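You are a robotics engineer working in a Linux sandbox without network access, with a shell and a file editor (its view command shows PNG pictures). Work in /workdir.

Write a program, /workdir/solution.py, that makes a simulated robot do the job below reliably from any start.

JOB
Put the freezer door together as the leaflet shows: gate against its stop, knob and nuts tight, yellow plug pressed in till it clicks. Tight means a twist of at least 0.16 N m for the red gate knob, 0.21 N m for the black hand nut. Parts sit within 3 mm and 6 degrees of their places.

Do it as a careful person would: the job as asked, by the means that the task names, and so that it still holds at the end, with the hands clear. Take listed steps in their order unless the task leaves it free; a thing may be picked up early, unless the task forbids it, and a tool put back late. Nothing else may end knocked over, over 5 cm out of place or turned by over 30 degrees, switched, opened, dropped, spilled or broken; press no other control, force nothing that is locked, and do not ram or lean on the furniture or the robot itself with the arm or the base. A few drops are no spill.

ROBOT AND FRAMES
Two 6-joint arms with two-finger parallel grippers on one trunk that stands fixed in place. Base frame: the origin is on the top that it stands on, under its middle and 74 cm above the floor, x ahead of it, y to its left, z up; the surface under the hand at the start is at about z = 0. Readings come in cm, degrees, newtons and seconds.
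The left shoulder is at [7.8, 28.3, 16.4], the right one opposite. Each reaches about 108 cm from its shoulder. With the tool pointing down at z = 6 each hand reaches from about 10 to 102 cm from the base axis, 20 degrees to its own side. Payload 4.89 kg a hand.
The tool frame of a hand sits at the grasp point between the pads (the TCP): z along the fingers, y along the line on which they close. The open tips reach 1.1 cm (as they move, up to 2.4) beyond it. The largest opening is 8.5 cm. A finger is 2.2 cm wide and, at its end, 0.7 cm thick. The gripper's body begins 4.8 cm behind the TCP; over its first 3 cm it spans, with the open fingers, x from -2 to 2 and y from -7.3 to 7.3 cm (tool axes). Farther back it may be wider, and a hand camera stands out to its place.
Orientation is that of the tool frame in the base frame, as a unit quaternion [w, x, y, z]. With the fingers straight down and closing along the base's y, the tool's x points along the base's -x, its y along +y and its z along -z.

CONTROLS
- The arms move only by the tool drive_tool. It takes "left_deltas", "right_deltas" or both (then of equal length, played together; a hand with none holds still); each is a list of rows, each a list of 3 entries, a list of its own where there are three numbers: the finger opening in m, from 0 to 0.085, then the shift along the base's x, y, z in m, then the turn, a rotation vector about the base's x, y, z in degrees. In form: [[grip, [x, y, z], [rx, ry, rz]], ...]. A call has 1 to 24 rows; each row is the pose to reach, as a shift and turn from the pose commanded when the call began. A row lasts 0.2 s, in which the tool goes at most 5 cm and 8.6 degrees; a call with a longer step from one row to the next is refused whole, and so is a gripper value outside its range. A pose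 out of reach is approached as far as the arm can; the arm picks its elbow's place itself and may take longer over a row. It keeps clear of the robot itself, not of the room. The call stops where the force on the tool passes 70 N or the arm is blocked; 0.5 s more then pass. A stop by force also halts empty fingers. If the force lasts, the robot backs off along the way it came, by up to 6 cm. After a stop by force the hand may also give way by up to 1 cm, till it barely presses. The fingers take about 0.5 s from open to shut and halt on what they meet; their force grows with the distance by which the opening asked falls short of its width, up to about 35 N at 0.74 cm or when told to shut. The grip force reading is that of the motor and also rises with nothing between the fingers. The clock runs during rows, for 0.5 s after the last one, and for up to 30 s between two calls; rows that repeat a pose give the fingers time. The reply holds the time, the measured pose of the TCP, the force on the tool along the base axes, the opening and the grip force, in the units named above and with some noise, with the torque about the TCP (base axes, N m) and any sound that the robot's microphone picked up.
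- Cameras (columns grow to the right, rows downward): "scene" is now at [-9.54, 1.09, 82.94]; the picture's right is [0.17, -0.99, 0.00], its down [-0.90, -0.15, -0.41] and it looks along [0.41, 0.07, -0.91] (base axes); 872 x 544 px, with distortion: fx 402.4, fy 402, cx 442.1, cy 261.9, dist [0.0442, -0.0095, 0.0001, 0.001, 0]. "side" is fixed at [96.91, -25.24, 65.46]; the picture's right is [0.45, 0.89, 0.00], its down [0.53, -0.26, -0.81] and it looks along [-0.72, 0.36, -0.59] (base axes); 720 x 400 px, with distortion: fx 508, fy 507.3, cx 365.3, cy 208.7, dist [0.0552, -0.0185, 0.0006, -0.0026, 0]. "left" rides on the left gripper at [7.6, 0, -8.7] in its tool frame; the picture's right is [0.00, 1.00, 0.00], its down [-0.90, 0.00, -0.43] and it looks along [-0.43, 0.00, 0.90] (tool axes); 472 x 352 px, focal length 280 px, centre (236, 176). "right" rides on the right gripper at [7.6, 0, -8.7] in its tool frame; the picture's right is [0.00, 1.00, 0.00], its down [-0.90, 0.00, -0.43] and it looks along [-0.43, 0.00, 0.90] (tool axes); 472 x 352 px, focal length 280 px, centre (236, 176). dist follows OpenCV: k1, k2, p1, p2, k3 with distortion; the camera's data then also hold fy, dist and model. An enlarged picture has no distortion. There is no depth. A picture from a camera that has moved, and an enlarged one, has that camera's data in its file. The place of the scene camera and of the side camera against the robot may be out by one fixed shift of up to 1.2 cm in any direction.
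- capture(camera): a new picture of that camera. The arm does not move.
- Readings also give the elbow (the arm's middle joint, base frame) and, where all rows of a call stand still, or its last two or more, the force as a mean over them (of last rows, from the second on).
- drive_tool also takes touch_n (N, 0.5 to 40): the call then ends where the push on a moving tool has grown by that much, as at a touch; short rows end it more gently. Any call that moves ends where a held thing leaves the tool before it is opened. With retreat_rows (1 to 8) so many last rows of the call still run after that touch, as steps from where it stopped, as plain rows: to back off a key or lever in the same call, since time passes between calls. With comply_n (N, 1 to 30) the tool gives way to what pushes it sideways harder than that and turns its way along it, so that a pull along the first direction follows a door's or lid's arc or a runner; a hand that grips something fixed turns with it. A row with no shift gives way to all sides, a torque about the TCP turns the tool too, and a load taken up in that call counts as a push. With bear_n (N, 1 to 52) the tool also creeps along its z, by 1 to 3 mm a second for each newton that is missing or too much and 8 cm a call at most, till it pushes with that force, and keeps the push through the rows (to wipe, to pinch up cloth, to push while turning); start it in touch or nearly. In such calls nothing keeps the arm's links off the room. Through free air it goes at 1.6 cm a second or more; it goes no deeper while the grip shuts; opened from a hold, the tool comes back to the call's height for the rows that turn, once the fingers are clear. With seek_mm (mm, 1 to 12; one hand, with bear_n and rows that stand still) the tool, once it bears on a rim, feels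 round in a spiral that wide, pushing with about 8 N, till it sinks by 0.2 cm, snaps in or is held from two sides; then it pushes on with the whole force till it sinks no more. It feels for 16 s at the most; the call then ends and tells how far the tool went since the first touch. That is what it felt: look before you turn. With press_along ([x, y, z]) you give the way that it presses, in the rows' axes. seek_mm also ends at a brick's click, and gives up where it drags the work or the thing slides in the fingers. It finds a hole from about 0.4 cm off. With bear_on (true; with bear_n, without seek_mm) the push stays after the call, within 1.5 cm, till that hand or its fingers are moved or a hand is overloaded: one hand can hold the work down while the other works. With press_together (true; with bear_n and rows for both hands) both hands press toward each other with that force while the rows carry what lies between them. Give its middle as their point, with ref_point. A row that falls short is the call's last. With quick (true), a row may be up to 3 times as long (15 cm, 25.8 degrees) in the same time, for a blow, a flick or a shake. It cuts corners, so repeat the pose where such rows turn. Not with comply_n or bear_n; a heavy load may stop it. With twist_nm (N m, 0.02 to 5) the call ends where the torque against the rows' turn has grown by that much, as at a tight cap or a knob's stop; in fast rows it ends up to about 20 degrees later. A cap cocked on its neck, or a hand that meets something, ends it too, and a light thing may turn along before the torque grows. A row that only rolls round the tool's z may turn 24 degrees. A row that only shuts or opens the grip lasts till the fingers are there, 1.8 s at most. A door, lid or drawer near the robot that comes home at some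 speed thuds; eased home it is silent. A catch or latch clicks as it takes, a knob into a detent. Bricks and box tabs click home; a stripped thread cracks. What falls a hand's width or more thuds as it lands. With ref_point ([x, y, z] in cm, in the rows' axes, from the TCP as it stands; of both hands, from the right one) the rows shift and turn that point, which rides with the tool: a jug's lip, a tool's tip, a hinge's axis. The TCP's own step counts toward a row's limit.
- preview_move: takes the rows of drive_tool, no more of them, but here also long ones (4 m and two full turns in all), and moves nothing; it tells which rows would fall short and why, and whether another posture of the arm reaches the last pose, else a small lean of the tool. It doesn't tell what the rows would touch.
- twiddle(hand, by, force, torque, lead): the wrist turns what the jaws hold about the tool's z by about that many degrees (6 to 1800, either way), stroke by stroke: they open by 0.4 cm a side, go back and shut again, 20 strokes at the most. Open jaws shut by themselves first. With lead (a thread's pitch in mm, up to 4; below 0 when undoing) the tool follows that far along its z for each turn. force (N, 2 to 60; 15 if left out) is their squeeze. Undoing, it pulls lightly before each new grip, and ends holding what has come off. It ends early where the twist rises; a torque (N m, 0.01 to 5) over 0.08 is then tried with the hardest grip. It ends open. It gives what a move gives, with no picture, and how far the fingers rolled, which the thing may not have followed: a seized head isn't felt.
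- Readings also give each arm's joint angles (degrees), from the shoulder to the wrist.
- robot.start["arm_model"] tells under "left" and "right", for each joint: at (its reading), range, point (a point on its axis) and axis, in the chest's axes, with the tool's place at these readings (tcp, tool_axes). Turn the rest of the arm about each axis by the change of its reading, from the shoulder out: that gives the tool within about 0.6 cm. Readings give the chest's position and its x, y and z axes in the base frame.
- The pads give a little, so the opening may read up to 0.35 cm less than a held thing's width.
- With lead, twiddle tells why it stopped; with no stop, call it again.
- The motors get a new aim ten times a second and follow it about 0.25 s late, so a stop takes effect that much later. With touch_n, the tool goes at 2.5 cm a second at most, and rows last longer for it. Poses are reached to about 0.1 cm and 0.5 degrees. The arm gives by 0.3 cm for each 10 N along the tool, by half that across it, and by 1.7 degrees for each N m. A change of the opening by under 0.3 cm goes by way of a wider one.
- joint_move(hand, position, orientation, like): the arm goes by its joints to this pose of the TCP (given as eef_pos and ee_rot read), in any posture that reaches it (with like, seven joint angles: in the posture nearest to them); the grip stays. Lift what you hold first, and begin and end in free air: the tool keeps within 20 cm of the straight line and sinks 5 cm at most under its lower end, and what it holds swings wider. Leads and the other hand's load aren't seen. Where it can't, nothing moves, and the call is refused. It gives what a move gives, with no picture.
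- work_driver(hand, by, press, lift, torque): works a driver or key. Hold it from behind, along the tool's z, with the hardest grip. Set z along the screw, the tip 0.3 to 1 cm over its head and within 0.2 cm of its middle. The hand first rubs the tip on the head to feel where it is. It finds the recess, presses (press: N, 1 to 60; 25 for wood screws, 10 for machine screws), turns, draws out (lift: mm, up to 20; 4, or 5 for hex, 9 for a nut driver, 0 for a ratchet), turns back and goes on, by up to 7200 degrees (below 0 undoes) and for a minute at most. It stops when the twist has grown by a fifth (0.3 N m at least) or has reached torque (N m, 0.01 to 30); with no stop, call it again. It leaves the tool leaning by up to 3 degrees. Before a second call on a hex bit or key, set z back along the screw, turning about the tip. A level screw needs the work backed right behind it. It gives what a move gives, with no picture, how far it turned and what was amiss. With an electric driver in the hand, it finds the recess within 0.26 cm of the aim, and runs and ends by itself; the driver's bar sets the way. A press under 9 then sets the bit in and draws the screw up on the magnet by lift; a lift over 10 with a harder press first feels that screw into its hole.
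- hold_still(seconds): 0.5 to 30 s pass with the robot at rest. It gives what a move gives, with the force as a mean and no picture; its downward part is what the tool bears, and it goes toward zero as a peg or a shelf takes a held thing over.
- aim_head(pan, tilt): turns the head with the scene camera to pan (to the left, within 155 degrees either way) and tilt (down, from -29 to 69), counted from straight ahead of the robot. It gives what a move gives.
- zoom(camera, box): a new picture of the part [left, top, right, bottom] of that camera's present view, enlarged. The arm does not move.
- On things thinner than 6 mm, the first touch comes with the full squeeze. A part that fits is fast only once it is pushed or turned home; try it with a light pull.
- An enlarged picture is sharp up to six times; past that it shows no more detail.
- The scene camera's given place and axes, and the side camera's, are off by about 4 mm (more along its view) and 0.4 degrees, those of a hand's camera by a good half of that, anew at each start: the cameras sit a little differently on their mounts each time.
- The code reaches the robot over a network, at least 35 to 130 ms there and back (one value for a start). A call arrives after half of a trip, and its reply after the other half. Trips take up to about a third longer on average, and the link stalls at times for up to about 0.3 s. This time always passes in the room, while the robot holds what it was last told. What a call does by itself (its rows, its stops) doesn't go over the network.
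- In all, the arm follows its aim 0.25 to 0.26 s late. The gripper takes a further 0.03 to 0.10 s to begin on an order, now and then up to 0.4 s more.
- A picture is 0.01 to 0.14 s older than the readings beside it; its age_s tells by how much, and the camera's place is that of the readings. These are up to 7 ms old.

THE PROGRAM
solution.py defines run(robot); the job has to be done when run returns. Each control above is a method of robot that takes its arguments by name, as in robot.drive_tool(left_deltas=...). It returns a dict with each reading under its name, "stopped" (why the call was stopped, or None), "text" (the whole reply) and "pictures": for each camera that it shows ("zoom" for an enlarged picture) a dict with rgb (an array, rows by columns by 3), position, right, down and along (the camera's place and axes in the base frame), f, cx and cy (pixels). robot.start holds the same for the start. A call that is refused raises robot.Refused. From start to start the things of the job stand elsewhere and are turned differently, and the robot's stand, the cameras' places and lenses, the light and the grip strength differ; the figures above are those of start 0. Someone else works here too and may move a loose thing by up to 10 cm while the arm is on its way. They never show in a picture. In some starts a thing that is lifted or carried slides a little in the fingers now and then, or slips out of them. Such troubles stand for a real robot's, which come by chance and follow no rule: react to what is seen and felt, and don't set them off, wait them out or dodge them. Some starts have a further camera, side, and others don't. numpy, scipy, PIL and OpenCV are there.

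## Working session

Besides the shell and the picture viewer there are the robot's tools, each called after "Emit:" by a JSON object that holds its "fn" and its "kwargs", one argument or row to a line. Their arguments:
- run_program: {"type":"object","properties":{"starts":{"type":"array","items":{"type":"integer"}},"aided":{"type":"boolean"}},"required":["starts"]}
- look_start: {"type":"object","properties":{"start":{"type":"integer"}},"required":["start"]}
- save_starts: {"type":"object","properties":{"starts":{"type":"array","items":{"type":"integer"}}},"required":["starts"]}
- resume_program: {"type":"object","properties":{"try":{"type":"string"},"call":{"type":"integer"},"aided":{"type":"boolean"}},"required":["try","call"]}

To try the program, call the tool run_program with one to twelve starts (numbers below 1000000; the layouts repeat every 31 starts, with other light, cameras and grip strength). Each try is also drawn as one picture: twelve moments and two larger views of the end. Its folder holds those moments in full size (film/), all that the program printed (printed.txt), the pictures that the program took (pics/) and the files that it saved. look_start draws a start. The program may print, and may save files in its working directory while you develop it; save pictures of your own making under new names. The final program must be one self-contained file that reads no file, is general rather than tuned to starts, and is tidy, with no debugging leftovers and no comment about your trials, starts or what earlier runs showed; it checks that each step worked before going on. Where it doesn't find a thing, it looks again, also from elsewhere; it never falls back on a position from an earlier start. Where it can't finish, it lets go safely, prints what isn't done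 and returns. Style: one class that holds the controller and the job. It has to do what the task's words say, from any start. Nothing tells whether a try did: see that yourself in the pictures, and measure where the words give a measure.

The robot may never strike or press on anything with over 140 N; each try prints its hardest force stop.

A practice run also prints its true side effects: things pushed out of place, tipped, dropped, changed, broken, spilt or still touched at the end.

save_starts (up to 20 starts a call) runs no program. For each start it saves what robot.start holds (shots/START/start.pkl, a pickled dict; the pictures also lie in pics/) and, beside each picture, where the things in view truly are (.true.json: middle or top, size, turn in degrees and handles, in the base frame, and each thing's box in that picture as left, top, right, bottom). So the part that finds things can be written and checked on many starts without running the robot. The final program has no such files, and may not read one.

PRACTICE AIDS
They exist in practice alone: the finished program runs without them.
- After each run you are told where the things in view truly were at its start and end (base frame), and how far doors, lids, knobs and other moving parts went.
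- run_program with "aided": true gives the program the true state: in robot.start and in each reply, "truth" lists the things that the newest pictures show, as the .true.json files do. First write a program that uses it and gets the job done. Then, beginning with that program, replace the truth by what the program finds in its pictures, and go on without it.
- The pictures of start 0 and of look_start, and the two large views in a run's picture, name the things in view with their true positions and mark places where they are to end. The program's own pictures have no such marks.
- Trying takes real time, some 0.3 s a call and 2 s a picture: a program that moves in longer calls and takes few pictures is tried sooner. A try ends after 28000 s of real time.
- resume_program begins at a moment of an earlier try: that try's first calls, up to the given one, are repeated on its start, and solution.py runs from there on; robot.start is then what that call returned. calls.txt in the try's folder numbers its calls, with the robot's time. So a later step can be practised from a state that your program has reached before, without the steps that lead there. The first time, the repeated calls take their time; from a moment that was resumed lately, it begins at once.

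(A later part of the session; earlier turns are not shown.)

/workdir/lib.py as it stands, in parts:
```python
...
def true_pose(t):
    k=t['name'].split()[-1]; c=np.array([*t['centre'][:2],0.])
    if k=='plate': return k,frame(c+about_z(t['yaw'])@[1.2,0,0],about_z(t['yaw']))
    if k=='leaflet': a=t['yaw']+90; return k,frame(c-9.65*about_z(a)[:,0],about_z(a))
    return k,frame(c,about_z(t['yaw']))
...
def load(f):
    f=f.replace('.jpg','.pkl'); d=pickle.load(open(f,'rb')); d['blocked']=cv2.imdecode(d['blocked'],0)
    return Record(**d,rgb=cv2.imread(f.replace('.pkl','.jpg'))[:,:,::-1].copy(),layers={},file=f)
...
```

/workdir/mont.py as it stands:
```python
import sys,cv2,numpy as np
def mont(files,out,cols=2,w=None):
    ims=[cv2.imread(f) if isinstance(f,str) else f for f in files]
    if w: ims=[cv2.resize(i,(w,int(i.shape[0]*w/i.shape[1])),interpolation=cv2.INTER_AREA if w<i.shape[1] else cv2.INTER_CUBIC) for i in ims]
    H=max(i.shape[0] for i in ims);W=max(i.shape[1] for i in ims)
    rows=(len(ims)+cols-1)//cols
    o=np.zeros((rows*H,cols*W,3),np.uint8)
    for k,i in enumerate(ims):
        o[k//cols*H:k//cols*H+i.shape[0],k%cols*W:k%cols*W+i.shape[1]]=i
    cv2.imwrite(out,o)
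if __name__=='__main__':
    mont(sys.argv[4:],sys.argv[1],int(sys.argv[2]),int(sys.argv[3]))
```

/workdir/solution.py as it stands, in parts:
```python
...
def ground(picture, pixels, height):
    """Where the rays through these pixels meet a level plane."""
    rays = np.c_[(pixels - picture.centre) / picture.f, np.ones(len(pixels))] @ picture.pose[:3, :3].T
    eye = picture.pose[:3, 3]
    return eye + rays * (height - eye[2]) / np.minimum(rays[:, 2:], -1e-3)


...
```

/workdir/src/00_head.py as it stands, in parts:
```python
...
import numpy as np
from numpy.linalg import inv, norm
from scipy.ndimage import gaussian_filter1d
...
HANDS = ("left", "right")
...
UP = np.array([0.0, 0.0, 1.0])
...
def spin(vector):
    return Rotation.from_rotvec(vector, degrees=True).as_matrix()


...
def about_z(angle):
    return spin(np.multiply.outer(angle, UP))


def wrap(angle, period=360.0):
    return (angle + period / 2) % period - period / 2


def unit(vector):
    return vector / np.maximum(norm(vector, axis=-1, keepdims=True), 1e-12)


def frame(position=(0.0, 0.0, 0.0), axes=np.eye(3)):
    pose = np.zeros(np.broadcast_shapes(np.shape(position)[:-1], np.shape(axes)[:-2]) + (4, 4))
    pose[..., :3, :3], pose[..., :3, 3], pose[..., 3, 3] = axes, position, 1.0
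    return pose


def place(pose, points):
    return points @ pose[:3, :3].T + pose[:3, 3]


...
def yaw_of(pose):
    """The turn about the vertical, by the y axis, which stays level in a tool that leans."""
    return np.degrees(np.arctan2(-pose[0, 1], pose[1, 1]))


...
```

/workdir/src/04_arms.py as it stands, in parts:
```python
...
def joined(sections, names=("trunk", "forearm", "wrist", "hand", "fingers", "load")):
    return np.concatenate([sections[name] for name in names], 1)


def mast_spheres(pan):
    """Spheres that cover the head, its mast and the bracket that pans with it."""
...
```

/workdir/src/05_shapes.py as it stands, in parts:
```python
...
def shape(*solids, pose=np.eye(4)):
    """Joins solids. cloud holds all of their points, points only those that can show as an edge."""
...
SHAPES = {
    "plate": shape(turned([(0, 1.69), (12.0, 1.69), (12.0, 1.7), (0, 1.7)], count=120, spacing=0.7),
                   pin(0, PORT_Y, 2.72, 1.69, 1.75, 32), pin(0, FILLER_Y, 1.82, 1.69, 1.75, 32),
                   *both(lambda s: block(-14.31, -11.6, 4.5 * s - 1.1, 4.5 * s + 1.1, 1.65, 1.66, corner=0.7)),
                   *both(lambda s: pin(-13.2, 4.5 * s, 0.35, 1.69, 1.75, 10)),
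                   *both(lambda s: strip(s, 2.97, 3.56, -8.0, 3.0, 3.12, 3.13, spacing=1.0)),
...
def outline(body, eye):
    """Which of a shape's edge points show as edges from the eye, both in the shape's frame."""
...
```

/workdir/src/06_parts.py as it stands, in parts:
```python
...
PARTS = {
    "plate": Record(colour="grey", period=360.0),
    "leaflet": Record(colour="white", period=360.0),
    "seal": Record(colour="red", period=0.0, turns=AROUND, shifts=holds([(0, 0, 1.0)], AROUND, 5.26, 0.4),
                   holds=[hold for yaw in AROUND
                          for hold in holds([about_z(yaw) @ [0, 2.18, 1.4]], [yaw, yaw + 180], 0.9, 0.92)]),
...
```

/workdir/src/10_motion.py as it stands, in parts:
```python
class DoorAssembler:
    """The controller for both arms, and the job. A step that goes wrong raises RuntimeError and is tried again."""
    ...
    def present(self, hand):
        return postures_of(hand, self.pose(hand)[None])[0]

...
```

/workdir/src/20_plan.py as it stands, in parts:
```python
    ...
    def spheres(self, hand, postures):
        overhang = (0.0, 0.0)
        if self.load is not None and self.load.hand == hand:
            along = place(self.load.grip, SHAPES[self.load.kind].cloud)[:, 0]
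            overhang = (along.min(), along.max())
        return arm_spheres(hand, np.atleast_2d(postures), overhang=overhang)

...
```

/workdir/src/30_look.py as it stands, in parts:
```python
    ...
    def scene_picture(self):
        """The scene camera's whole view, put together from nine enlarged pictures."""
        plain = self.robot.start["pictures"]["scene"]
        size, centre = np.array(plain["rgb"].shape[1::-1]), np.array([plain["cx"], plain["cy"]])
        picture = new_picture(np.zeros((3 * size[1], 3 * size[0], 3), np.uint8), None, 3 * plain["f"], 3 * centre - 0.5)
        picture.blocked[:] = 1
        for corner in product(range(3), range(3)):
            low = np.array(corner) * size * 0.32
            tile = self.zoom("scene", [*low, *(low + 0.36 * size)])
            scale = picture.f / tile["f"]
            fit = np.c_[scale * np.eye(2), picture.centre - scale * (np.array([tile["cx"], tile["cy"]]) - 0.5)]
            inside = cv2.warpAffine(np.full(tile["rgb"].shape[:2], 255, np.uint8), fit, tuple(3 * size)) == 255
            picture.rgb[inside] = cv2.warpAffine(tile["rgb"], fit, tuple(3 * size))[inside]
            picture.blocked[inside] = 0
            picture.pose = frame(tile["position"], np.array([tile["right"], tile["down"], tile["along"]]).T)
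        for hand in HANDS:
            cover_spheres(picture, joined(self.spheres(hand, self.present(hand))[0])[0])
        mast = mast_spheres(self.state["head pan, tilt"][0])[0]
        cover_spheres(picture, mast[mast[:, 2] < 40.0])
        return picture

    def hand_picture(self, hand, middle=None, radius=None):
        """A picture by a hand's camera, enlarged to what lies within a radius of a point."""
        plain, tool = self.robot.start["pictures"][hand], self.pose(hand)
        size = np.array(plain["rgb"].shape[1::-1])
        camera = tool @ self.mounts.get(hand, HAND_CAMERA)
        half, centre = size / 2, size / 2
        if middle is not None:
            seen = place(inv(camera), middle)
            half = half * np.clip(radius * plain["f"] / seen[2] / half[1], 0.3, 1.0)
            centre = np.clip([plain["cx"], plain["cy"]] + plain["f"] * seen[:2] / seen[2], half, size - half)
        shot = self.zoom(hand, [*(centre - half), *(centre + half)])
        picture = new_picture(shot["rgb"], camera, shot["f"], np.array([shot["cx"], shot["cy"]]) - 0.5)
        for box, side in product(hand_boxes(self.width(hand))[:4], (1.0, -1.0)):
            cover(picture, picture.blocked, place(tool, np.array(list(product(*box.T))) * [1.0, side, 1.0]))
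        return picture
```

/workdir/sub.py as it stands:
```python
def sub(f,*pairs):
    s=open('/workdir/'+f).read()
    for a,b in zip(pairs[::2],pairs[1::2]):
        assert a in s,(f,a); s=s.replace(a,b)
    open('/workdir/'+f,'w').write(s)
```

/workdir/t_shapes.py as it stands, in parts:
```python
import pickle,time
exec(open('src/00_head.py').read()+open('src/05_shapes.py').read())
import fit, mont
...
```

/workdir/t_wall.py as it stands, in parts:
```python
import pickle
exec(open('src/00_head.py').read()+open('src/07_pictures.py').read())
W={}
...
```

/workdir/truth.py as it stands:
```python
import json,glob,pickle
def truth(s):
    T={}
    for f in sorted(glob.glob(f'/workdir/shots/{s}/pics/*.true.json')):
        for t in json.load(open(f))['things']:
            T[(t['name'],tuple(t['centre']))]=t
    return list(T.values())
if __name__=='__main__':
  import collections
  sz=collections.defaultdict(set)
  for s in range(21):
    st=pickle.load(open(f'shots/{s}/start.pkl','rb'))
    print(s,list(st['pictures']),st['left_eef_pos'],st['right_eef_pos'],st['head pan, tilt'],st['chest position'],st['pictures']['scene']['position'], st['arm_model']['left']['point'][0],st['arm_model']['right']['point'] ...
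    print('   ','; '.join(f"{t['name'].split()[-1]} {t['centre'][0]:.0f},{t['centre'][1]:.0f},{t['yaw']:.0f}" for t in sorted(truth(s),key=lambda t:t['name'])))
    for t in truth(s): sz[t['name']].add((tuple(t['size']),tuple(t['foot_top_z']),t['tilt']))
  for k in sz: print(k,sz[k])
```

View /tmp/m.png

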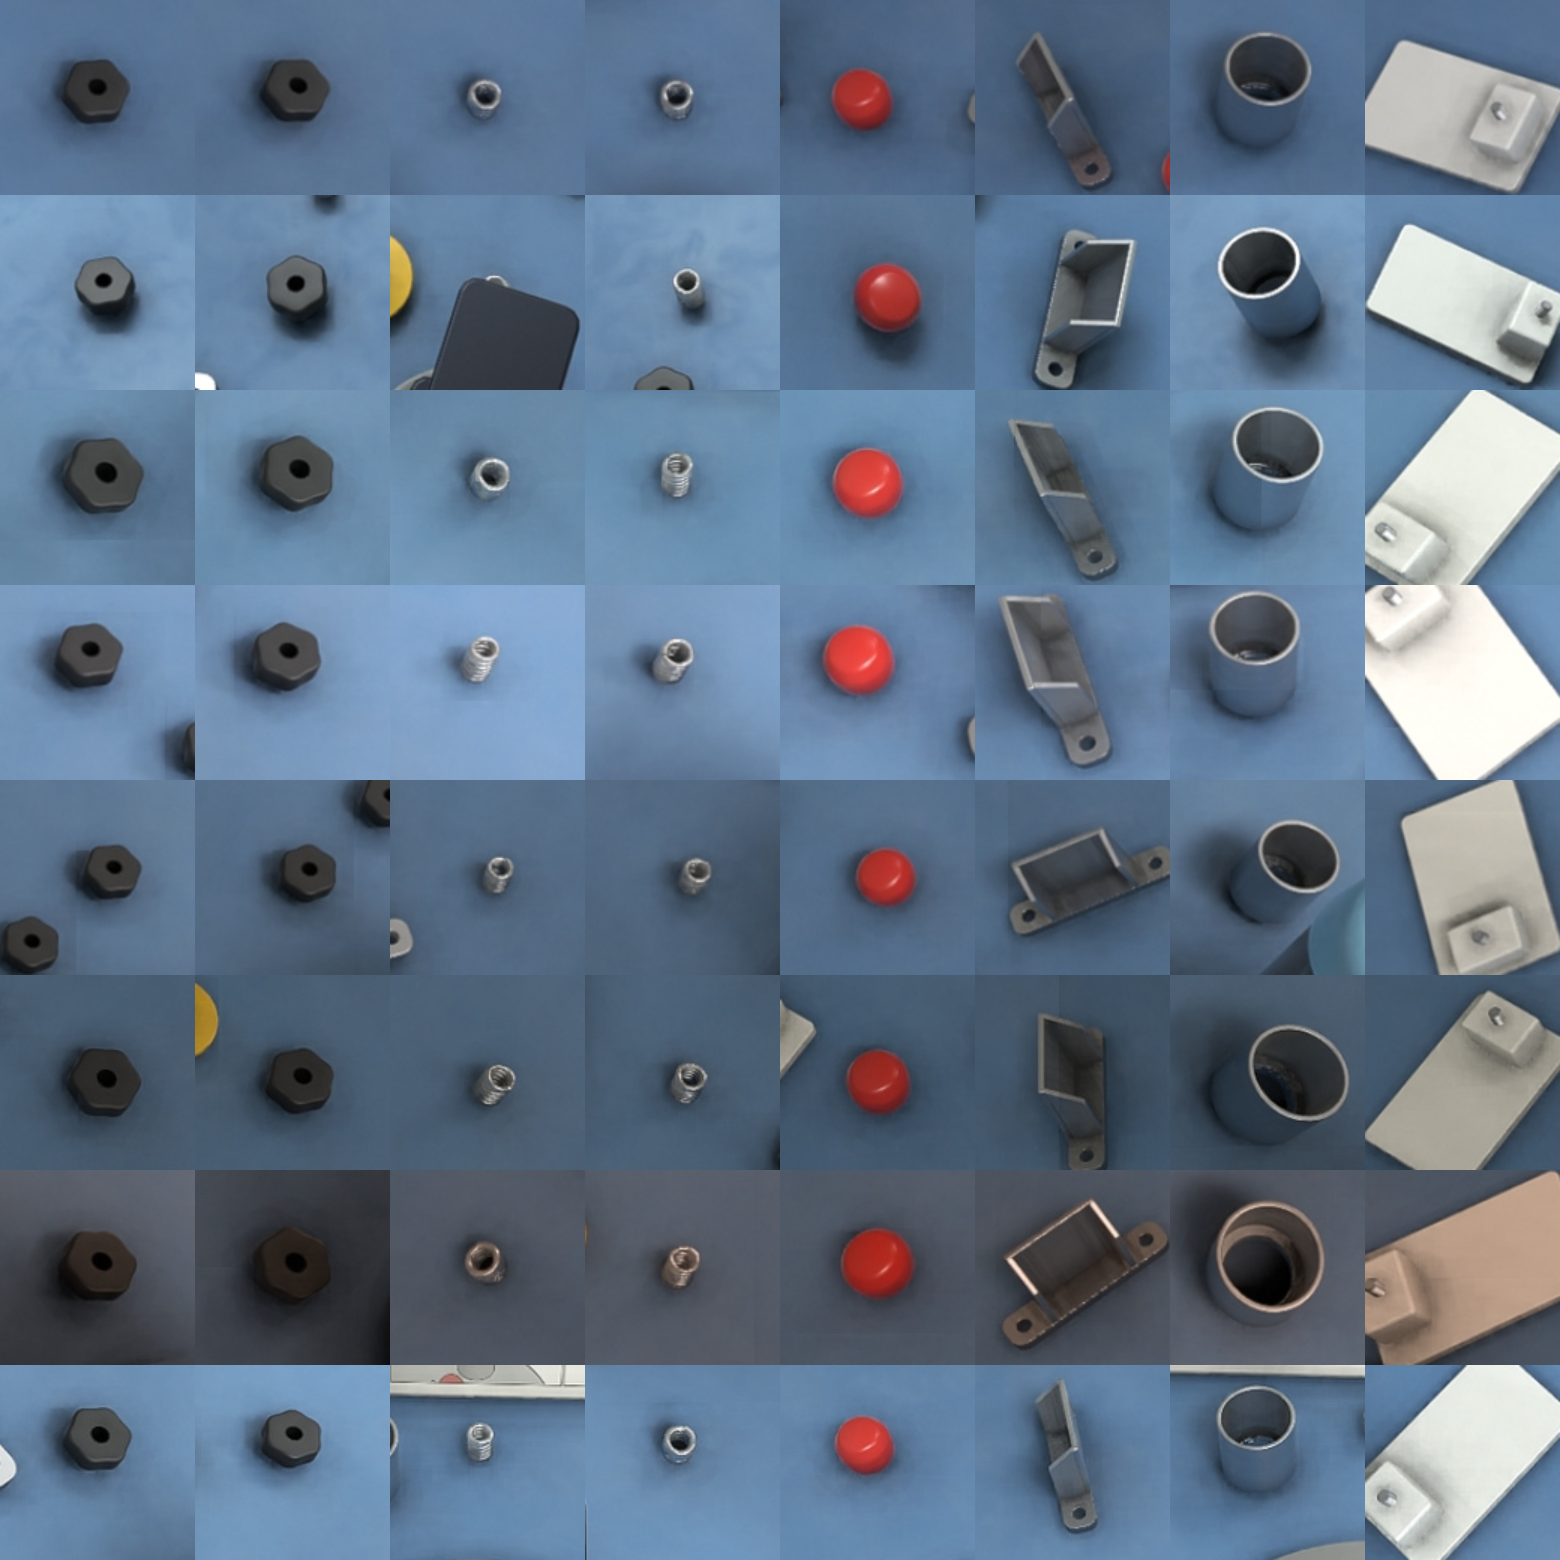

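View /tmp/m2.png

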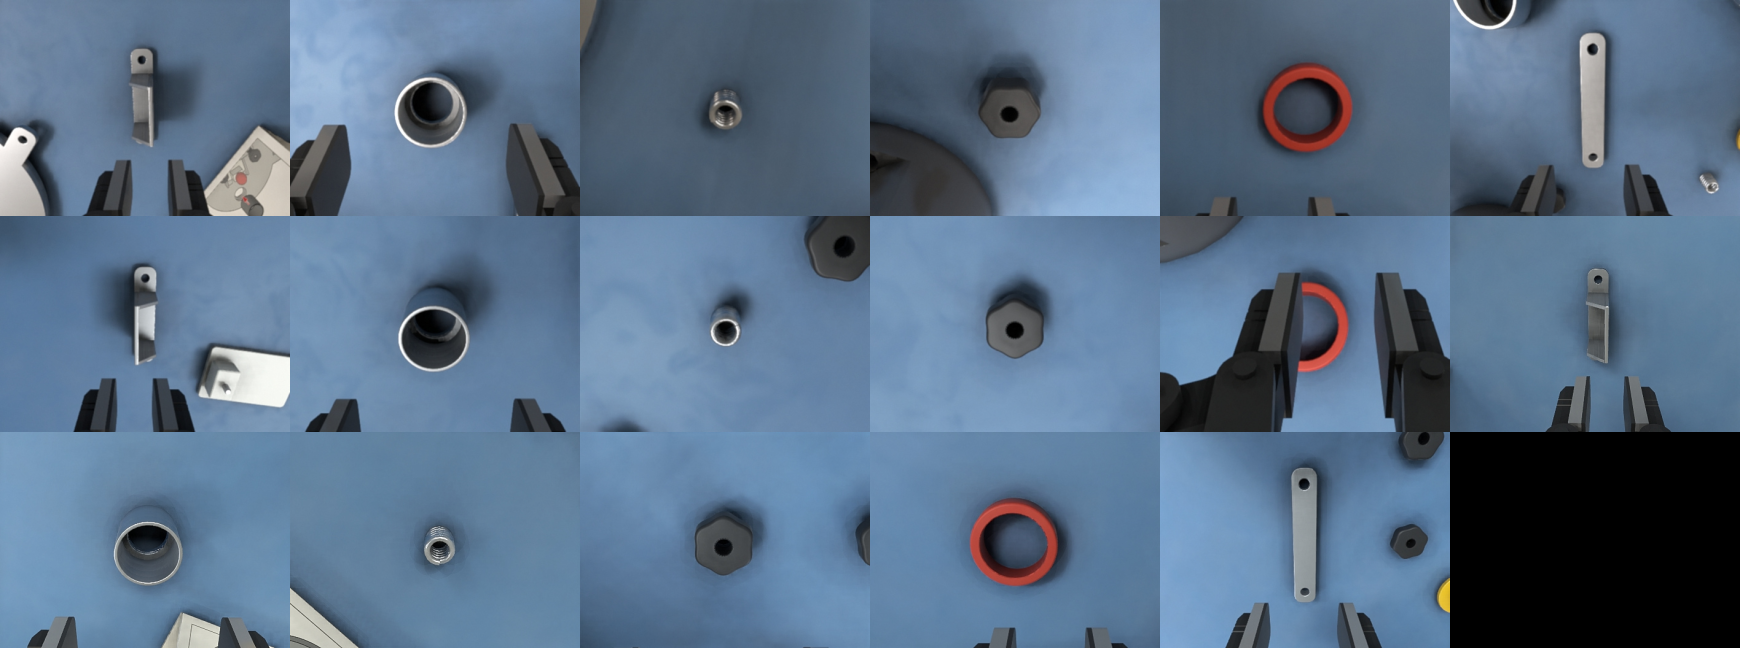

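```bash
cd /workdir && cat > src/07_pictures.py <<'E'

# ---------------------------------------------------------------------- pictures

def new_picture(rgb, pose, f, centre):
    """blocked marks the pixels that show the robot, something that is known already, or nothing."""
    return Record(rgb=rgb, pose=pose, f=f, centre=centre, blocked=np.zeros(rgb.shape[:2], np.uint8))


def camera_pose(shot):
    return frame(shot["position"], np.array([shot["right"], shot["down"], shot["along"]]).T)


def project(picture, points):
    seen = place(inv(picture.pose), points)
    return picture.centre + picture.f * seen[..., :2] / np.maximum(seen[..., 2:], 1.0)


def ground(picture, pixels, height):
    """Where the rays through these pixels meet a level plane."""
    rays = np.c_[(pixels - picture.centre) / picture.f, np.ones(len(pixels))] @ picture.pose[:3, :3].T
    eye = picture.pose[:3, 3]
    return eye + rays * (height - eye[2]) / np.minimum(rays[:, 2:], -1e-3)


def sample(image, pixels, outside=0):
    pixels = np.clip(pixels, -9.0, 9000.0).astype(np.float32)
    return cv2.remap(image, pixels[..., 0], pixels[..., 1], cv2.INTER_LINEAR, borderValue=outside)


def cover(picture, points):
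    """Marks the hull of these points as blocked."""
    points = points[place(inv(picture.pose), points)[:, 2] > 1.5]
    if len(points) > 2:
        hull = cv2.convexHull(np.clip(project(picture, points), -20000, 20000).round().astype(np.int32))
        cv2.fillConvexPoly(picture.blocked, hull, 255)


def cover_spheres(picture, spheres):
    ball = unit(np.array([way for way in product((-1.0, 0.0, 1.0), repeat=3) if any(way)]))
    for sphere in spheres:
        if norm(sphere[:3] - picture.pose[:3, 3]) > 2.0 * sphere[3] + 4.0:
            cover(picture, sphere[:3] + 1.15 * sphere[3] * ball)


def without(picture, things, margin=0.15):
    """A copy of the picture in which these things are blocked."""
    picture = Record(**{**vars(picture), "blocked": picture.blocked.copy()})
    for thing in things:
        body = SHAPES[thing.kind]
        cover(picture, place(thing.pose, body.cloud + margin * unit(body.cloud - body.middle)))
    return picture


def tone(rgb):
    return np.log(rgb.astype(np.float32) + 10.0)


def mat_tone(picture):
    """The colour of the mat, which is the bluest thing in view."""
    tones = tone(picture.rgb[::6, ::6][picture.blocked[::6, ::6] == 0])
    warmth = tones[:, 0] - tones[:, 2]
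    return np.median(tones[warmth <= np.percentile(warmth, 20)], 0)


def ramp(value, low, high):
    return np.clip((value - low) / (high - low), 0.0, 1.0)


def colours(rgb, mat):
    """How much each pixel looks like the mat, or like a red, a yellow or a plain part."""
    red, green, blue = np.moveaxis(tone(rgb) - mat, -1, 0)
    maps = {"red": ramp(red - green, 0.6, 0.9), "yellow": ramp(green - blue, 0.6, 0.9), "mat": ramp(red - blue, 0.32, 0.14)}
    maps["plain"] = (1.0 - maps["mat"]) * (1.0 - np.maximum(maps["red"], maps["yellow"]))
    return maps


def crop(picture, middle, radius, half):
    """What lies within a radius of a point, as a square picture that reaches half so many pixels from its middle."""
    seen = place(inv(picture.pose), middle)
    span = int(np.clip(2 * radius * picture.f * norm(seen) / max(seen[2], 1.0) ** 2, 8, 1500))
    corner, scale = np.round(project(picture, middle) - span / 2), 2 * half / span
    rgb, blocked = (cv2.resize(cv2.warpAffine(image, np.c_[np.eye(2), -corner], (span, span), borderValue=outside),
                               (2 * half, 2 * half), interpolation=cv2.INTER_AREA if scale < 1 else cv2.INTER_LINEAR)
                    for image, outside in ((picture.rgb, 0), (picture.blocked, 255)))
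    return Record(rgb=rgb, blocked=blocked, pose=picture.pose, f=picture.f * scale,
                  centre=(picture.centre - corner + 0.5) * scale - 0.5)


def evidence(picture, mat, colour):
    """Maps of how well each pixel fits an edge in eight directions, a part's colour, and the mat."""
    tones = cv2.GaussianBlur(tone(picture.rgb), (0, 0), 0.6)
    dx, dy = cv2.Sobel(tones, -1, 1, 0, scale=0.125), cv2.Sobel(tones, -1, 0, 1, scale=0.125)
    total = (dx * dx + dy * dy).sum(2) + 0.03 ** 2
    maps = [(((dx * np.cos(angle) + dy * np.sin(angle)) ** 2).sum(2) / total) ** 3 for angle in np.arange(8) * np.pi / 8]
    shades = colours(picture.rgb, mat)
    unseen = np.array([0.35] * 8 + [0.5, 0.7])[:, None, None]
    return np.where(picture.blocked > 0, unseen, maps + [shades[colour], shades["mat"]]).astype(np.float32)


def edge_pixels(picture, body, pose):
    """A shape's visible edge points, their pixels, and the edges' normals in the picture."""
    index = outline(body, place(inv(pose), picture.pose[:3, 3]))
    pixels = project(picture, place(pose, body.points[index]))
    along = unit(project(picture, place(pose, body.points[index] + 0.01 * body.tangents[index])) - pixels)
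    return body.points[index], pixels, along[:, ::-1] * [1.0, -1.0]


def template(picture, body, pose):
    """Where a shape puts edges, colour and bare mat in a picture, each as rows of (map, y, x).

    Only faces that look upward count for colour, since upright steel mirrors the mat.
    """
    _, pixels, normals = edge_pixels(picture, body, pose)
    direction = np.round(np.arctan2(normals[:, 1], normals[:, 0]) * 8 / np.pi) % 8
    corners, facing = place(pose, body.corners), body.normals @ pose[:3, :3].T
    sight = corners.mean(1) - picture.pose[:3, 3]
    order = [face for face in np.argsort(-corners[:, :, 2].max(1) - corners[:, :, 2].mean(1))[::-1] if sight[face] @ facing[face] < 0]
    faces, label = (project(picture, corners) * 16).round().astype(np.int32), np.zeros(picture.blocked.shape, np.uint8)
    for face in order:
        cv2.fillConvexPoly(label, faces[face], 1 + int(facing[face, 2] > 0.4), shift=4)
    away = cv2.distanceTransform((label == 0).astype(np.uint8), cv2.DIST_L2, 3)
    groups = [np.c_[direction, np.clip(pixels[:, ::-1].round(), 0, len(label) - 1)].astype(int),
              np.insert(np.argwhere(label == (2 if (label == 2).any() else label.max())), 0, 8, 1),
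              np.insert(np.argwhere((away > 1.5) & (away < 5.0)), 0, 9, 1)]
    return [group[np.linspace(0, len(group) - 1, min(len(group), 150)).astype(int)] for group in groups]


def match(picture, mat, kind, poses, reach, detail=22, on_mat=True):
    """Tries a part in these poses, each moved by up to reach over the bench. Gives the best score and pose."""
    body = SHAPES[kind]
    middle, step = place(poses[0], body.middle), body.radius / detail
    slack = int(np.ceil(reach / step))
    view = crop(picture, middle, 1.25 * body.radius + slack * step, int(1.25 * detail) + slack)
    maps = np.pad(evidence(view, mat, PARTS[kind].colour), ((0, 0), (slack, slack), (slack, slack)), "edge")
    windows = sliding_window_view(maps, (2 * slack + 1, 2 * slack + 1), (1, 2))
    best = Record(kind=kind, score=0.0, pose=poses[0])
    for pose in poses:
        groups = template(view, body, pose)
        if all(len(group) for group in groups):
            edges, inside, around = (windows[tuple(group.T)].mean(0) for group in groups)
            scores = edges * np.sqrt(inside) * (around if on_mat else 1.0)
            if scores.max() > best.score:
                offset = np.array(np.unravel_index(scores.argmax(), scores.shape))[::-1] - slack
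                moved = ground(view, (project(view, middle) + offset)[None], middle[2])[0] - middle
                best = Record(kind=kind, score=float(scores.max()), pose=frame(moved) @ pose)
    return best


def nearest_edges(picture, pixels, normals, reach):
    """For each pixel, the offset along its normal to a clear edge within reach, and whether there is one."""
    offsets = np.linspace(-1.0, 1.0, 41) * (reach + 2.0)
    grid = (pixels[:, None, None] + offsets[:, None, None] * normals[:, None, None]
            + np.linspace(-2.0, 2.0, 3)[:, None] * (normals[:, ::-1] * [1.0, -1.0])[:, None, None]).reshape(len(pixels), -1, 2)
    profile = np.sqrt(sample(picture.rgb, grid).astype(np.float32) + 20.0).reshape(len(pixels), -1, 3, 3).mean(2)
    pitch = offsets[1] - offsets[0]
    slope = gaussian_filter1d(profile, max(0.8, reach / 8) / pitch, 1, order=1, mode="nearest") / pitch
    strength = np.abs(slope[..., 0] - slope[..., 2]) + 0.5 * norm(slope, axis=2)
    peaks = (strength[:, 1:-1] >= strength[:, :-2]) & (strength[:, 1:-1] >= strength[:, 2:])
    best = (peaks * np.sqrt(strength[:, 1:-1]) * np.exp(-0.7 * (offsets[1:-1] / reach) ** 2)).argmax(1) + 1
    before, top, after = (strength[np.arange(len(best)), best + shift] for shift in (-1, 0, 1))
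    found = offsets[best] + pitch * np.clip((before - after) / (2 * (before - 2 * top + after) - 1e-9), -1.0, 1.0)
    free = sample(picture.blocked, grid[:, 1::6], 255).max(1) == 0
    return found, free & (top * max(0.8, reach / 8) > 0.08) & (np.abs(found) < reach), free


def nudge(change):
    return frame(change[:3], spin(change[3:]))


def fit(pictures, kind, pose, freedom, reaches=(0.5, 0.25, 0.12, 0.07), mount_freedom=np.zeros(6)):
    """Fits a shape's edges to the pictures.

    freedom is the doubt about its pose (three shifts, three turns) along the base's axes, and mount_freedom that about
    the camera's. Gives the pose, the camera's correction, and the shares of the edges that are in view and that agree.
    """
    body, doubt, change = SHAPES[kind], np.r_[freedom, mount_freedom], np.zeros(12)
    pivot, fitted = frame(place(pose, body.middle)), pose
    for reach in np.repeat(reaches, 2):
        slopes, errors, visible = [], [], []
        for picture in pictures:
            picture = Record(**{**vars(picture), "pose": picture.pose @ nudge(change[6:])})
            points, pixels, normals = edge_pixels(picture, body, fitted)
            seen = place(inv(picture.pose) @ fitted, points)
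            scale = picture.f / norm(place(inv(picture.pose), pivot[:3, 3]))
            offsets, good, free = nearest_edges(picture, pixels, normals, max(reach * scale, 1.8))
            pull = np.c_[normals, -(normals * seen[:, :2]).sum(1) / seen[:, 2]] * picture.f / seen[:, 2:] / scale
            outer, arm = pull @ picture.pose[:3, :3].T, place(fitted, points) - pivot[:3, 3]
            slopes.append(np.c_[outer, np.radians(np.cross(arm, outer)), -pull, -np.radians(np.cross(seen, pull))][good] * doubt)
            errors.append(offsets[good] / scale)
            visible.append(free)
        slopes, errors, visible = np.vstack(slopes), np.concatenate(errors), np.concatenate(visible)
        spread, step = max(0.45 * reach, 0.8 / scale), np.zeros(12)
        for _ in range(4):
            weights = 0.3 / (spread ** 2 + (errors - slopes @ step) ** 2) ** 2 * spread ** 2
            step = np.linalg.solve((slopes.T * weights) @ slopes + np.eye(12),
                                   (slopes.T * weights) @ errors - change / np.maximum(doubt, 1e-9))
        change = change + step * doubt
        fitted = pivot @ nudge(change[:6]) @ inv(pivot) @ pose
    agree = (np.abs(errors - slopes @ step) < max(0.05, 1.0 / scale)).sum() / max(visible.sum(), 1)
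    return Record(kind=kind, pose=fitted, mount=nudge(change[6:]), seen=visible.mean(), agree=agree)


def turns(pose, period, step=7.5):
    """A pose turned about the vertical in all the ways that look different."""
    return frame(pose[:3, 3]) @ frame(axes=about_z(np.arange(0.0, max(period, 1.0), step))) @ frame(axes=pose[:3, :3])


def seeds(picture, mat, kind, low, high):
    """Places on the bench, between two corners, where there is enough of a part's colour for it to be there."""
    body, thin = SHAPES[kind], max(int(picture.f / 500), 1)
    shade = colours(picture.rgb[::thin, ::thin], mat)[PARTS[kind].colour] * (picture.blocked[::thin, ::thin] == 0)
    points = ground(picture, np.argwhere(shade > 0.5)[:, ::-1] * thin, body.middle[2])
    points = points[((points[:, :2] > low) & (points[:, :2] < high)).all(1)]
    size = max(1.2 * body.radius, 3.0)
    _, cell, counts = np.unique(np.floor(points[:, :2] / size), axis=0, return_inverse=True, return_counts=True)
    middles = np.stack([np.bincount(cell.ravel(), along) / counts for along in points.T], 1)
    areas = counts * (thin * norm(middles - picture.pose[:3, 3], axis=1) / picture.f) ** 2
    return middles[areas > 0.05 * body.radius ** 2]
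E
python3 - <<'E'
from sub import sub
sub('src/00_head.py','from numpy.linalg import inv, norm','from numpy.lib.stride_tricks import sliding_window_view\nfrom numpy.linalg import inv, norm')
s=open('src/06_parts.py').read()
for c in('grey','white','black'): s=s.replace(f'colour="{c}"','colour="plain"')
open('src/06_parts.py','w').write(s)
sub('src/30_look.py','picture.blocked[:] = 1','picture.blocked[:] = 255','cover(picture, picture.blocked, place','cover(picture, place','''frame(tile["position"], np.array([tile["right"], tile["down"], tile["along"]]).T)''','camera_pose(tile)')
sub('lib.py',"d['blocked']=cv2.imdecode(d['blocked'],0)","d['blocked']=(cv2.imdecode(d['blocked'],0)>0).astype(np.uint8)*255")
sub('src/07_pictures.py','''def turns(pose, period, step=7.5):
    """A pose turned about the vertical in all the ways that look different."""
    return frame(pose[:3, 3]) @ frame(axes=about_z(np.arange(0.0, max(period, 1.0), step))) @ frame(axes=pose[:3, :3])
''','''def turned_about(middle, kind, step=7.5):
    """The poses of an upright part with its middle at this point, in all the turns that look different."""
    return frame(middle, about_z(np.arange(0.0, max(PARTS[kind].period, 1.0), step))) @ frame(-SHAPES[kind].middle)
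''')
E
cat >> lib.py <<'E'
def draw(p,things,im=None,col=(0,255,255),sc=1):
    if im is None:
        im=p.rgb[:,:,::-1].copy(); im[p.blocked>0]//=2; im=cv2.resize(im,None,fx=sc,fy=sc,interpolation=cv2.INTER_CUBIC)
    for t in things:
        for u in (edge_pixels(p,SHAPES[t.kind],t.pose)[1]+.5)*sc-.5:
            if np.abs(u).max()<5000: cv2.circle(im,(int(u[0]*16),int(u[1]*16)),12,col,-1,cv2.LINE_AA,4)
    return im
def perr(kind,A,B):
    per=PARTS[kind].period; return (A-B)[:2,3],(wrap(yaw_of(A)-yaw_of(B),per) if per else 0.)
E
cat > t_leaf.py <<'E'
from lib import *
import mont
from truth import truth
ims=[]
for s in range(21):
    st=pickle.load(open(f'shots/{s}/start.pkl','rb')); j=DoorAssembler(Record(start=st)); t0=time.time()
    q=st['pictures']['scene']; K=np.array([[q['f'],0,q['cx']-.5],[0,q['fy'],q['cy']-.5],[0,0,1]]); K2=K.copy(); K2[1,1]=q['f']
    p=new_picture(cv2.undistort(q['rgb'],K,np.array(q['dist']),None,K2),camera_pose(q),q['f'],K[:2,2])
    for h in HANDS: cover_spheres(p,joined(j.spheres(h,j.present(h))[0])[0])
    m=mast_spheres(st['head pan, tilt'][0])[0]; cover_spheres(p,m[m[:,2]<40])
    mat=mat_tone(p); S=seeds(p,mat,'leaflet',(-40,-65),(85,65)); B=SHAPES['leaflet']
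    C=sorted([match(p,mat,'leaflet',turned_about(m,'leaflet'),.8*B.radius,on_mat=False) for m in S],key=lambda c:-c.score)
    R=[]
    for c in C[:5]:
        f=fit([p],'leaflet',c.pose,[5,5,.5,0,0,10],(4,2,1,.5)); f.score=match(p,mat,'leaflet',[f.pose],.5,60,False).score; R.append(f)
    R.sort(key=lambda c:-c.score); T=[true_pose(t)[1] for t in truth(s) if 'leaf' in t['name']]
    print(s,len(S),np.array([c.score for c in C[:5]]),np.array([c.score for c in R]),perr('leaflet',R[0].pose,T[0]) if T else R[0].pose[:3,3],'%.1fs'%(time.time()-t0))
    ims.append(draw(p,R[:1]))
mont.mont(ims,'/tmp/m.png',5,340)
E
export OMP_NUM_THREADS=1; python3 t_leaf.py
```

```text
0 21 [0.76 0.75 0.72 0.69 0.68] [0.86 0.86 0.86 0.68 0.43] (array([-0.09,  0.44]), np.float64(0.934233484096012)) 1.7s
1 22 [0.75 0.74 0.72 0.69 0.61] [0.86 0.86 0.86 0.86 0.5 ] (array([-0.73, -0.52]), np.float64(-0.02016518729098493)) 1.9s
2 25 [0.71 0.68 0.64 0.64 0.63] [0.48 0.39 0.27 0.2  0.2 ] [ 73.52 -40.75  -0.04] 2.2s
3 22 [0.73 0.67 0.66 0.64 0.63] [0.53 0.52 0.3  0.21 0.14] (array([ 65.79, -53.55]), np.float64(-174.97606446003064)) 2.0s
4 22 [0.86 0.71 0.71 0.68 0.66] [0.79 0.79 0.79 0.55 0.52] (array([0.55, 0.1 ]), np.float64(1.3781624502175873)) 2.1s
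5 23 [0.91 0.72 0.71 0.7  0.69] [0.86 0.86 0.57 0.34 0.25] (array([-0.14,  0.33]), np.float64(0.2274656414271874)) 2.1s
6 23 [0.76 0.72 0.71 0.68 0.68] [0.83 0.83 0.82 0.27 0.24] (array([0.55, 0.97]), np.float64(0.3182450678379496)) 2.2s
7 26 [0.83 0.78 0.73 0.71 0.71] [0.83 0.83 0.26 0.24 0.14] (array([-0.79,  0.03]), np.float64(0.1418655748599349)) 2.4s
8 23 [0.75 0.64 0.63 0.61 0.58] [0.7  0.46 0.43 0.26 0.22] (array([ 0.44, -0.31]), np.float64(-0.5909303671222688)) 2.0s
9 21 [0.99 0.91 0.79 0.64 0.63] [0.67 0.66 0.29 0.25 0.21] (array([1.89, 0.86]), np.float64(-0.227382600628232)) 2.2s
10 23 [0.7  0.68 0.67 0.66 0.65] [0.81 0.81 0.81 0.4  0.3 ] (array([0.15, 0.09]), np.float64(0.35827717803908854)) 1.9s
11 18 [0.58 0.58 0.54 0.54 0.52] [0.41 0.32 0.26 0.23 0.2 ] (array([-60.27, -12.71]), np.float64(175.4930512935532)) 1.7s
12 18 [0.69 0.68 0.66 0.61 0.6 ] [0.74 0.74 0.74 0.74 0.37] (array([ 1.25, -0.12]), np.float64(0.5409207116923085)) 1.7s
13 22 [0.75 0.74 0.73 0.68 0.65] [0.87 0.86 0.86 0.86 0.24] (array([ 0.25, -0.4 ]), np.float64(0.031914733821082564)) 2.0s
14 19 [0.75 0.72 0.63 0.63 0.61] [0.67 0.66 0.66 0.59 0.23] (array([ 0.74, -0.66]), np.float64(-0.2108884549279253)) 2.0s
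15 22 [0.76 0.74 0.7  0.68 0.67] [0.9  0.89 0.61 0.54 0.49] (array([ 0.36, -0.23]), np.float64(1.0075491478759488)) 1.8s
16 19 [0.91 0.83 0.75 0.74 0.7 ] [0.88 0.88 0.28 0.27 0.26] (array([-0.31, -0.27]), np.float64(-0.5568248074097255)) 1.6s
17 22 [0.69 0.66 0.64 0.6  0.59] [0.76 0.76 0.76 0.45 0.31] (array([-0.5 ,  0.16]), np.float64(0.634681254125212)) 2.0s
18 27 [0.77 0.75 0.71 0.69 0.66] [0.87 0.87 0.38 0.27 0.24] (array([-0.26, -0.42]), np.float64(-0.1794586231052051)) 2.3s
19 23 [0.65 0.65 0.63 0.6  0.59] [0.76 0.75 0.32 0.27 0.17] (array([ 0.28, -0.1 ]), np.float64(0.22612349876254711)) 2.0s
20 23 [0.7  0.67 0.67 0.66 0.66] [0.84 0.84 0.53 0.21 0.2 ] (array([0.93, 0.47]), np.float64(0.37288624913153967)) 1.9s
```

```bash
cd /workdir && sed -i "s/mont.mont(ims,'\/tmp\/m.png',5,340)/mont.mont([ims[i] for i in (2,3,11,9)],'\/tmp\/m.png',2,700)/" t_leaf.py && python3 t_leaf.py >/dev/null
```

```text
(no output)
```

View /tmp/m.png

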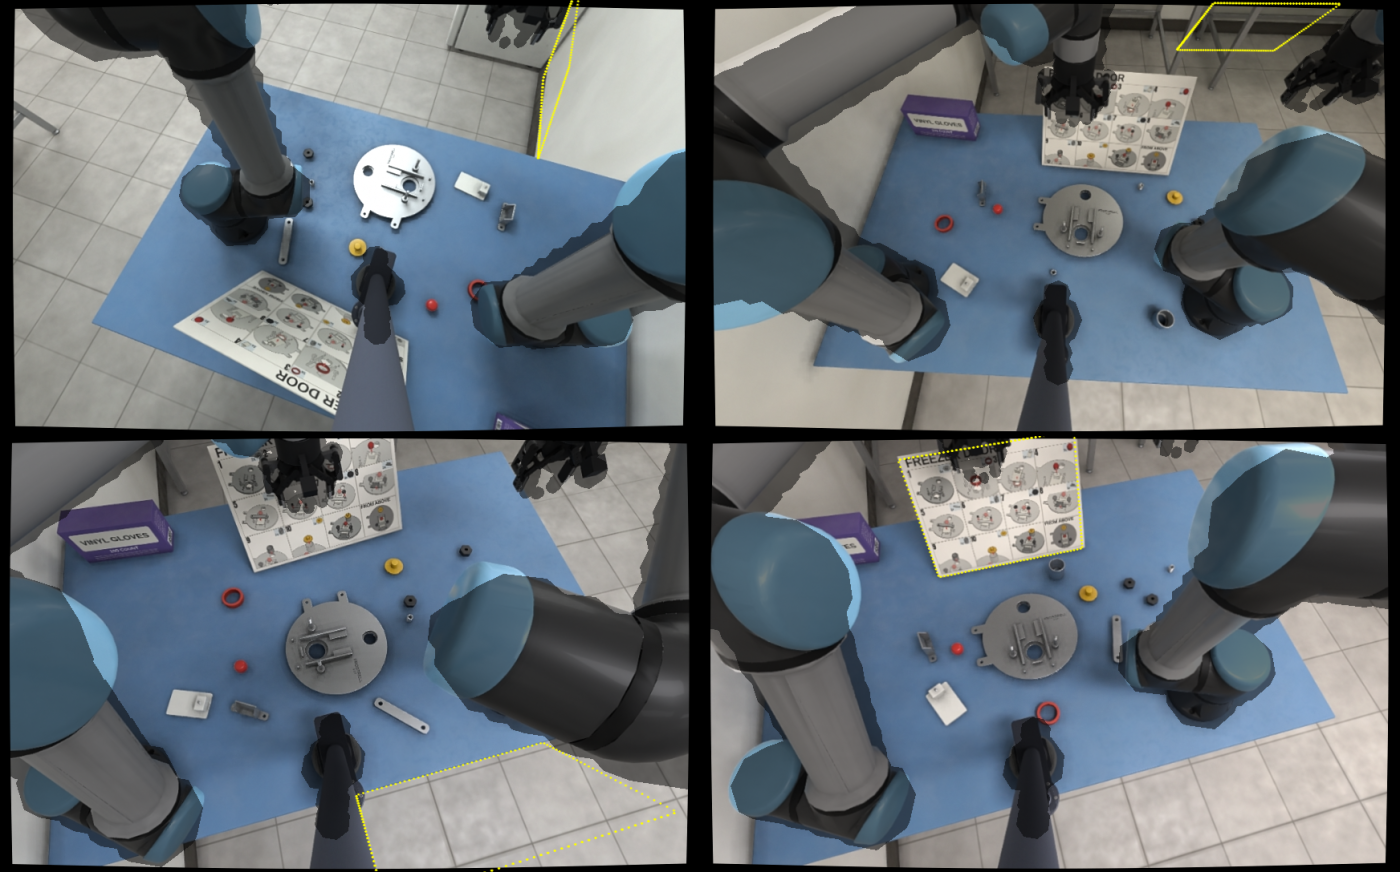

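```bash
cd /workdir && python3 - <<'E'
from sub import sub
sub('src/07_pictures.py','''    size = max(1.2 * body.radius, 3.0)
''','''    size = cell_size(kind)
''','''    return middles[areas > 0.05 * body.radius ** 2]
''','''    return middles[areas > 0.05 * body.radius ** 2]


def candidates(picture, kind, low, high, count=4):
    """The likeliest poses of an upright part on the bench between two corners, the best first."""
    mat, size, found = mat_tone(picture), cell_size(kind), []
    rough = [match(picture, mat, kind, turned_about(middle, kind, 10.0), 0.7 * size + 1.0, 16)
             for middle in seeds(picture, mat, kind, low, high)]
    for guess in sorted(rough, key=lambda guess: -guess.score)[:count]:
        middle = place(guess.pose, SHAPES[kind].middle)
        guess = match(picture, mat, kind, turned_about(middle, kind, 4.0), 0.15 * SHAPES[kind].radius, 26)
        pixel = norm(middle - picture.pose[:3, 3]) / picture.f
        reaches = np.maximum(SHAPES[kind].radius * np.array([0.08, 0.04, 0.02]), 1.5 * pixel)
        pose = fit([picture], kind, guess.pose, [2.0, 2.0, 0.0, 0.0, 0.0, 8.0], reaches).pose
        found.append(Record(kind=kind, pose=pose, score=match(picture, mat, kind, [pose], pixel, 36).score))
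    return sorted(found, key=lambda guess: -guess.score)
''','''def seeds(''','''def cell_size(kind):
    return np.clip(1.2 * SHAPES[kind].radius, 3.0, 10.0)


def seeds(''')
sub('src/30_look.py','''        for hand in HANDS:
            cover_spheres(picture, joined(self.spheres(hand, self.present(hand))[0])[0])
        mast = mast_spheres(self.state["head pan, tilt"][0])[0]
        cover_spheres(picture, mast[mast[:, 2] < 40.0])
        return picture
''','''        return self.hide_robot(picture, HANDS)

    def first_picture(self):
        """The scene camera's picture from the start, freed of its distortion."""
        shot = self.robot.start["pictures"]["scene"]
        centre = np.array([shot["cx"], shot["cy"]]) - 0.5
        lens, ideal = (np.r_[np.c_[np.diag([shot["f"], f]), centre], [UP]] for f in (shot.get("fy", shot["f"]), shot["f"]))
        pixels = cv2.initUndistortRectifyMap(lens, np.array(shot.get("dist", np.zeros(5))), None, ideal,
                                             shot["rgb"].shape[1::-1], cv2.CV_32FC2)[0]
        picture = new_picture(sample(shot["rgb"], pixels), camera_pose(shot), shot["f"], centre)
        picture.blocked = sample(picture.blocked, pixels, 255)
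        return self.hide_robot(picture, HANDS)

    def hide_robot(self, picture, hands):
        for hand in hands:
            cover_spheres(picture, joined(self.spheres(hand, self.present(hand))[0])[0])
        mast = mast_spheres(self.state["head pan, tilt"][0])[0]
        cover_spheres(picture, mast[mast[:, 2] < 40.0])
        return picture
''')
E
cat > t_leaf.py <<'E'
from lib import *
import mont
from truth import truth
ims=[]; F=pickle.load(open('scenes.pkl','rb'))
for s in map(int,sys.argv[1:]):
    st=pickle.load(open(f'shots/{s}/start.pkl','rb')); j=DoorAssembler(Record(start=st)); t0=time.time()
    T=[true_pose(t)[1] for t in truth(s) if 'leaf' in t['name']]; o=[]
    for p in (j.first_picture(),load(F[s])):
        R=candidates(p,'leaflet',(-35,-50),(75,50),5); e=perr('leaflet',R[0].pose,T[0]) if T else (R[0].pose[:2,3],yaw_of(R[0].pose))
        wrong=[c.score for c in R if norm(c.pose[:2,3]-R[0].pose[:2,3])>4]
        o+=['%.2f/%.2f'%(R[0].score,max(wrong+[0])),e[0],'%.1f |'%e[1]]
    print(s,*o,'%.1fs'%(time.time()-t0))
E
export OMP_NUM_THREADS=1; (python3 t_leaf.py $(seq 0 10) > /tmp/f1.txt & python3 t_leaf.py $(seq 11 20) > /tmp/f2.txt; wait); cat /tmp/f1.txt /tmp/f2.txt
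```

```text
0 0.43/0.00 [1.92 0.24] 1.0 | 0.40/0.00 [1.85 0.31] 0.9 | 7.1s
1 0.45/0.00 [ 0.04 -0.68] 0.0 | 0.42/0.00 [ 0.03 -0.68] -0.1 | 7.4s
2 0.48/0.18 [-9.34  9.51] 173.5 | 0.44/0.17 [-9.48  8.35] 173.5 | 8.1s
3 0.43/0.36 [-74.23  -9.43] 3.1 | 0.37/0.00 [0.88 0.91] 1.0 | 7.1s
4 0.45/0.00 [ 1.62 -0.25] 3.2 | 0.48/0.00 [ 1.66 -0.26] 2.7 | 8.2s
5 0.42/0.00 [ 1.11 -0.26] 0.4 | 0.42/0.00 [0.04 0.26] 0.3 | 8.2s
6 0.53/0.00 [1.79 0.58] -0.1 | 0.50/0.00 [3.19 0.46] -0.4 | 7.2s
7 0.51/0.00 [ 0.01 -0.21] 0.3 | 0.48/0.00 [ 0.02 -0.18] 0.2 | 6.3s
8 0.39/0.00 [ 1.13 -0.94] -0.2 | 0.38/0.00 [ 2.48 -0.  ] -0.5 | 4.6s
9 0.38/0.00 [2.12 0.87] 0.0 | 0.43/0.00 [2.32 0.98] -0.5 | 4.9s
10 0.39/0.00 [ 2.18 -0.34] 0.2 | 0.40/0.00 [ 2.15 -0.27] -0.1 | 5.2s
11 0.40/0.27 [1.48 0.13] 0.9 | 0.45/0.00 [1.45 0.08] 1.0 | 7.1s
12 0.45/0.00 [ 1.32 -0.06] 0.4 | 0.45/0.00 [ 1.32 -0.09] 0.5 | 6.7s
13 0.41/0.18 [1.51 0.07] 0.1 | 0.40/0.36 [ 0.39 -0.41] 0.1 | 7.2s
14 0.44/0.20 [ 1.15 -0.78] -0.4 | 0.40/0.00 [1.33 0.15] -1.1 | 6.7s
15 0.41/0.00 [ 1.63 -1.07] 3.2 | 0.38/0.00 [ 1.69 -0.98] 2.7 | 7.4s
16 0.41/0.00 [ 0.78 -0.36] -0.4 | 0.36/0.00 [ 0.18 -0.56] 1.4 | 7.0s
17 0.43/0.00 [ 0.08 -0.02] 1.6 | 0.47/0.00 [0.43 0.19] 0.2 | 5.2s
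18 0.46/0.00 [ 0.25 -0.51] -0.3 | 0.41/0.00 [-0.31 -0.76] 1.5 | 9.7s
19 0.40/0.00 [ 0.81 -0.36] 1.4 | 0.39/0.00 [ 0.74 -0.34] 1.6 | 4.5s
20 0.39/0.00 [ 2.65 -0.57] 2.3 | 0.38/0.18 [2.   0.08] -0.6 | 4.8s
```

```bash
cd /workdir && python3 - <<'E'
from sub import sub
sub('src/07_pictures.py','''def crop(''','''def blank(picture):
    """The picture with all that isn't mat painted white, so that no print or pattern is left."""
    mat = mat_tone(picture)
    share = colours(cv2.GaussianBlur(picture.rgb, (0, 0), 0.8), mat)["mat"][..., None]
    return Record(**{**vars(picture), "rgb": (share * np.array([60, 90, 130]) + (1 - share) * 200).astype(np.uint8)})


def crop(''')
sub('t_leaf.py',"candidates(p,","candidates(blank(p),")
E
export OMP_NUM_THREADS=1; (python3 t_leaf.py $(seq 0 10) > /tmp/f1.txt & python3 t_leaf.py $(seq 11 20) > /tmp/f2.txt; wait); cat /tmp/f1.txt /tmp/f2.txt
```

```text
0 0.22/0.00 [0.2  1.13] 0.7 | 0.14/0.00 [4.94 1.11] 14.0 | 10.6s
1 0.31/0.27 [-76.17   5.23] -0.2 | 0.32/0.30 [-76.2    5.08] -0.2 | 6.2s
2 0.60/0.00 [-9.64  8.06] 173.5 | 0.56/0.20 [-9.54  8.21] 173.5 | 7.1s
3 0.34/0.34 [-74.17   6.88] 3.1 | 0.34/0.33 [-74.24  16.62] 3.1 | 5.9s
4 0.25/0.00 [ 0.71 -0.  ] 0.2 | 0.23/0.00 [0.94 0.13] 0.2 | 5.4s
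5 0.33/0.32 [-75.47 -12.29] 0.0 | 0.35/0.34 [-75.54  13.54] 0.0 | 7.5s
6 0.28/0.00 [1.29 1.53] -0.1 | 0.23/0.00 [5.11 2.11] -0.7 | 6.6s
7 0.26/0.00 [-0.72 -0.14] 0.1 | 0.26/0.25 [ 3.75 -3.66] 22.3 | 6.2s
8 0.34/0.33 [-74.94 -11.44] -7.2 | 0.34/0.19 [-74.93   8.43] -7.2 | 5.5s
9 0.30/0.00 [ 1.78 -0.2 ] 0.0 | 0.27/0.00 [2.03 0.96] 0.0 | 7.7s
10 0.37/0.34 [-77.83  19.87] -1.9 | 0.34/0.34 [-77.83   1.22] -1.9 | 5.3s
11 0.35/0.16 [1.17 0.31] 0.9 | 0.36/0.00 [1.35 0.18] 0.9 | 10.1s
12 0.33/0.32 [-73.74 -19.6 ] -4.8 | 0.22/0.00 [6.85 1.33] -16.6 | 7.4s
13 0.32/0.29 [-74.4   13.64] -7.0 | 0.27/0.25 [-74.45   8.51] -6.9 | 7.3s
14 0.30/0.19 [0.76 0.37] -0.5 | 0.27/0.00 [4.34 1.35] -10.8 | 7.6s
15 0.36/0.35 [-75.05  22.55] -2.0 | 0.36/0.35 [-75.06  -2.62] -2.0 | 5.9s
16 0.32/0.31 [-73.21 -22.79] -1.2 | 0.31/0.22 [-73.24 -17.83] -1.2 | 5.1s
17 0.37/0.34 [-75.93   8.77] 5.0 | 0.13/0.00 [ 2.36 -0.78] 8.7 | 4.7s
18 0.24/0.22 [-72.65  -5.03] 8.7 | 0.20/0.19 [-5.15 -3.26] 179.8 | 7.8s
19 0.35/0.34 [-74.29 -30.07] -6.2 | 0.28/0.26 [-74.34 -30.74] -6.2 | 5.0s
20 0.36/0.35 [-75.14  27.26] 1.1 | 0.34/0.34 [-75.13  10.09] 1.2 | 6.6s
```

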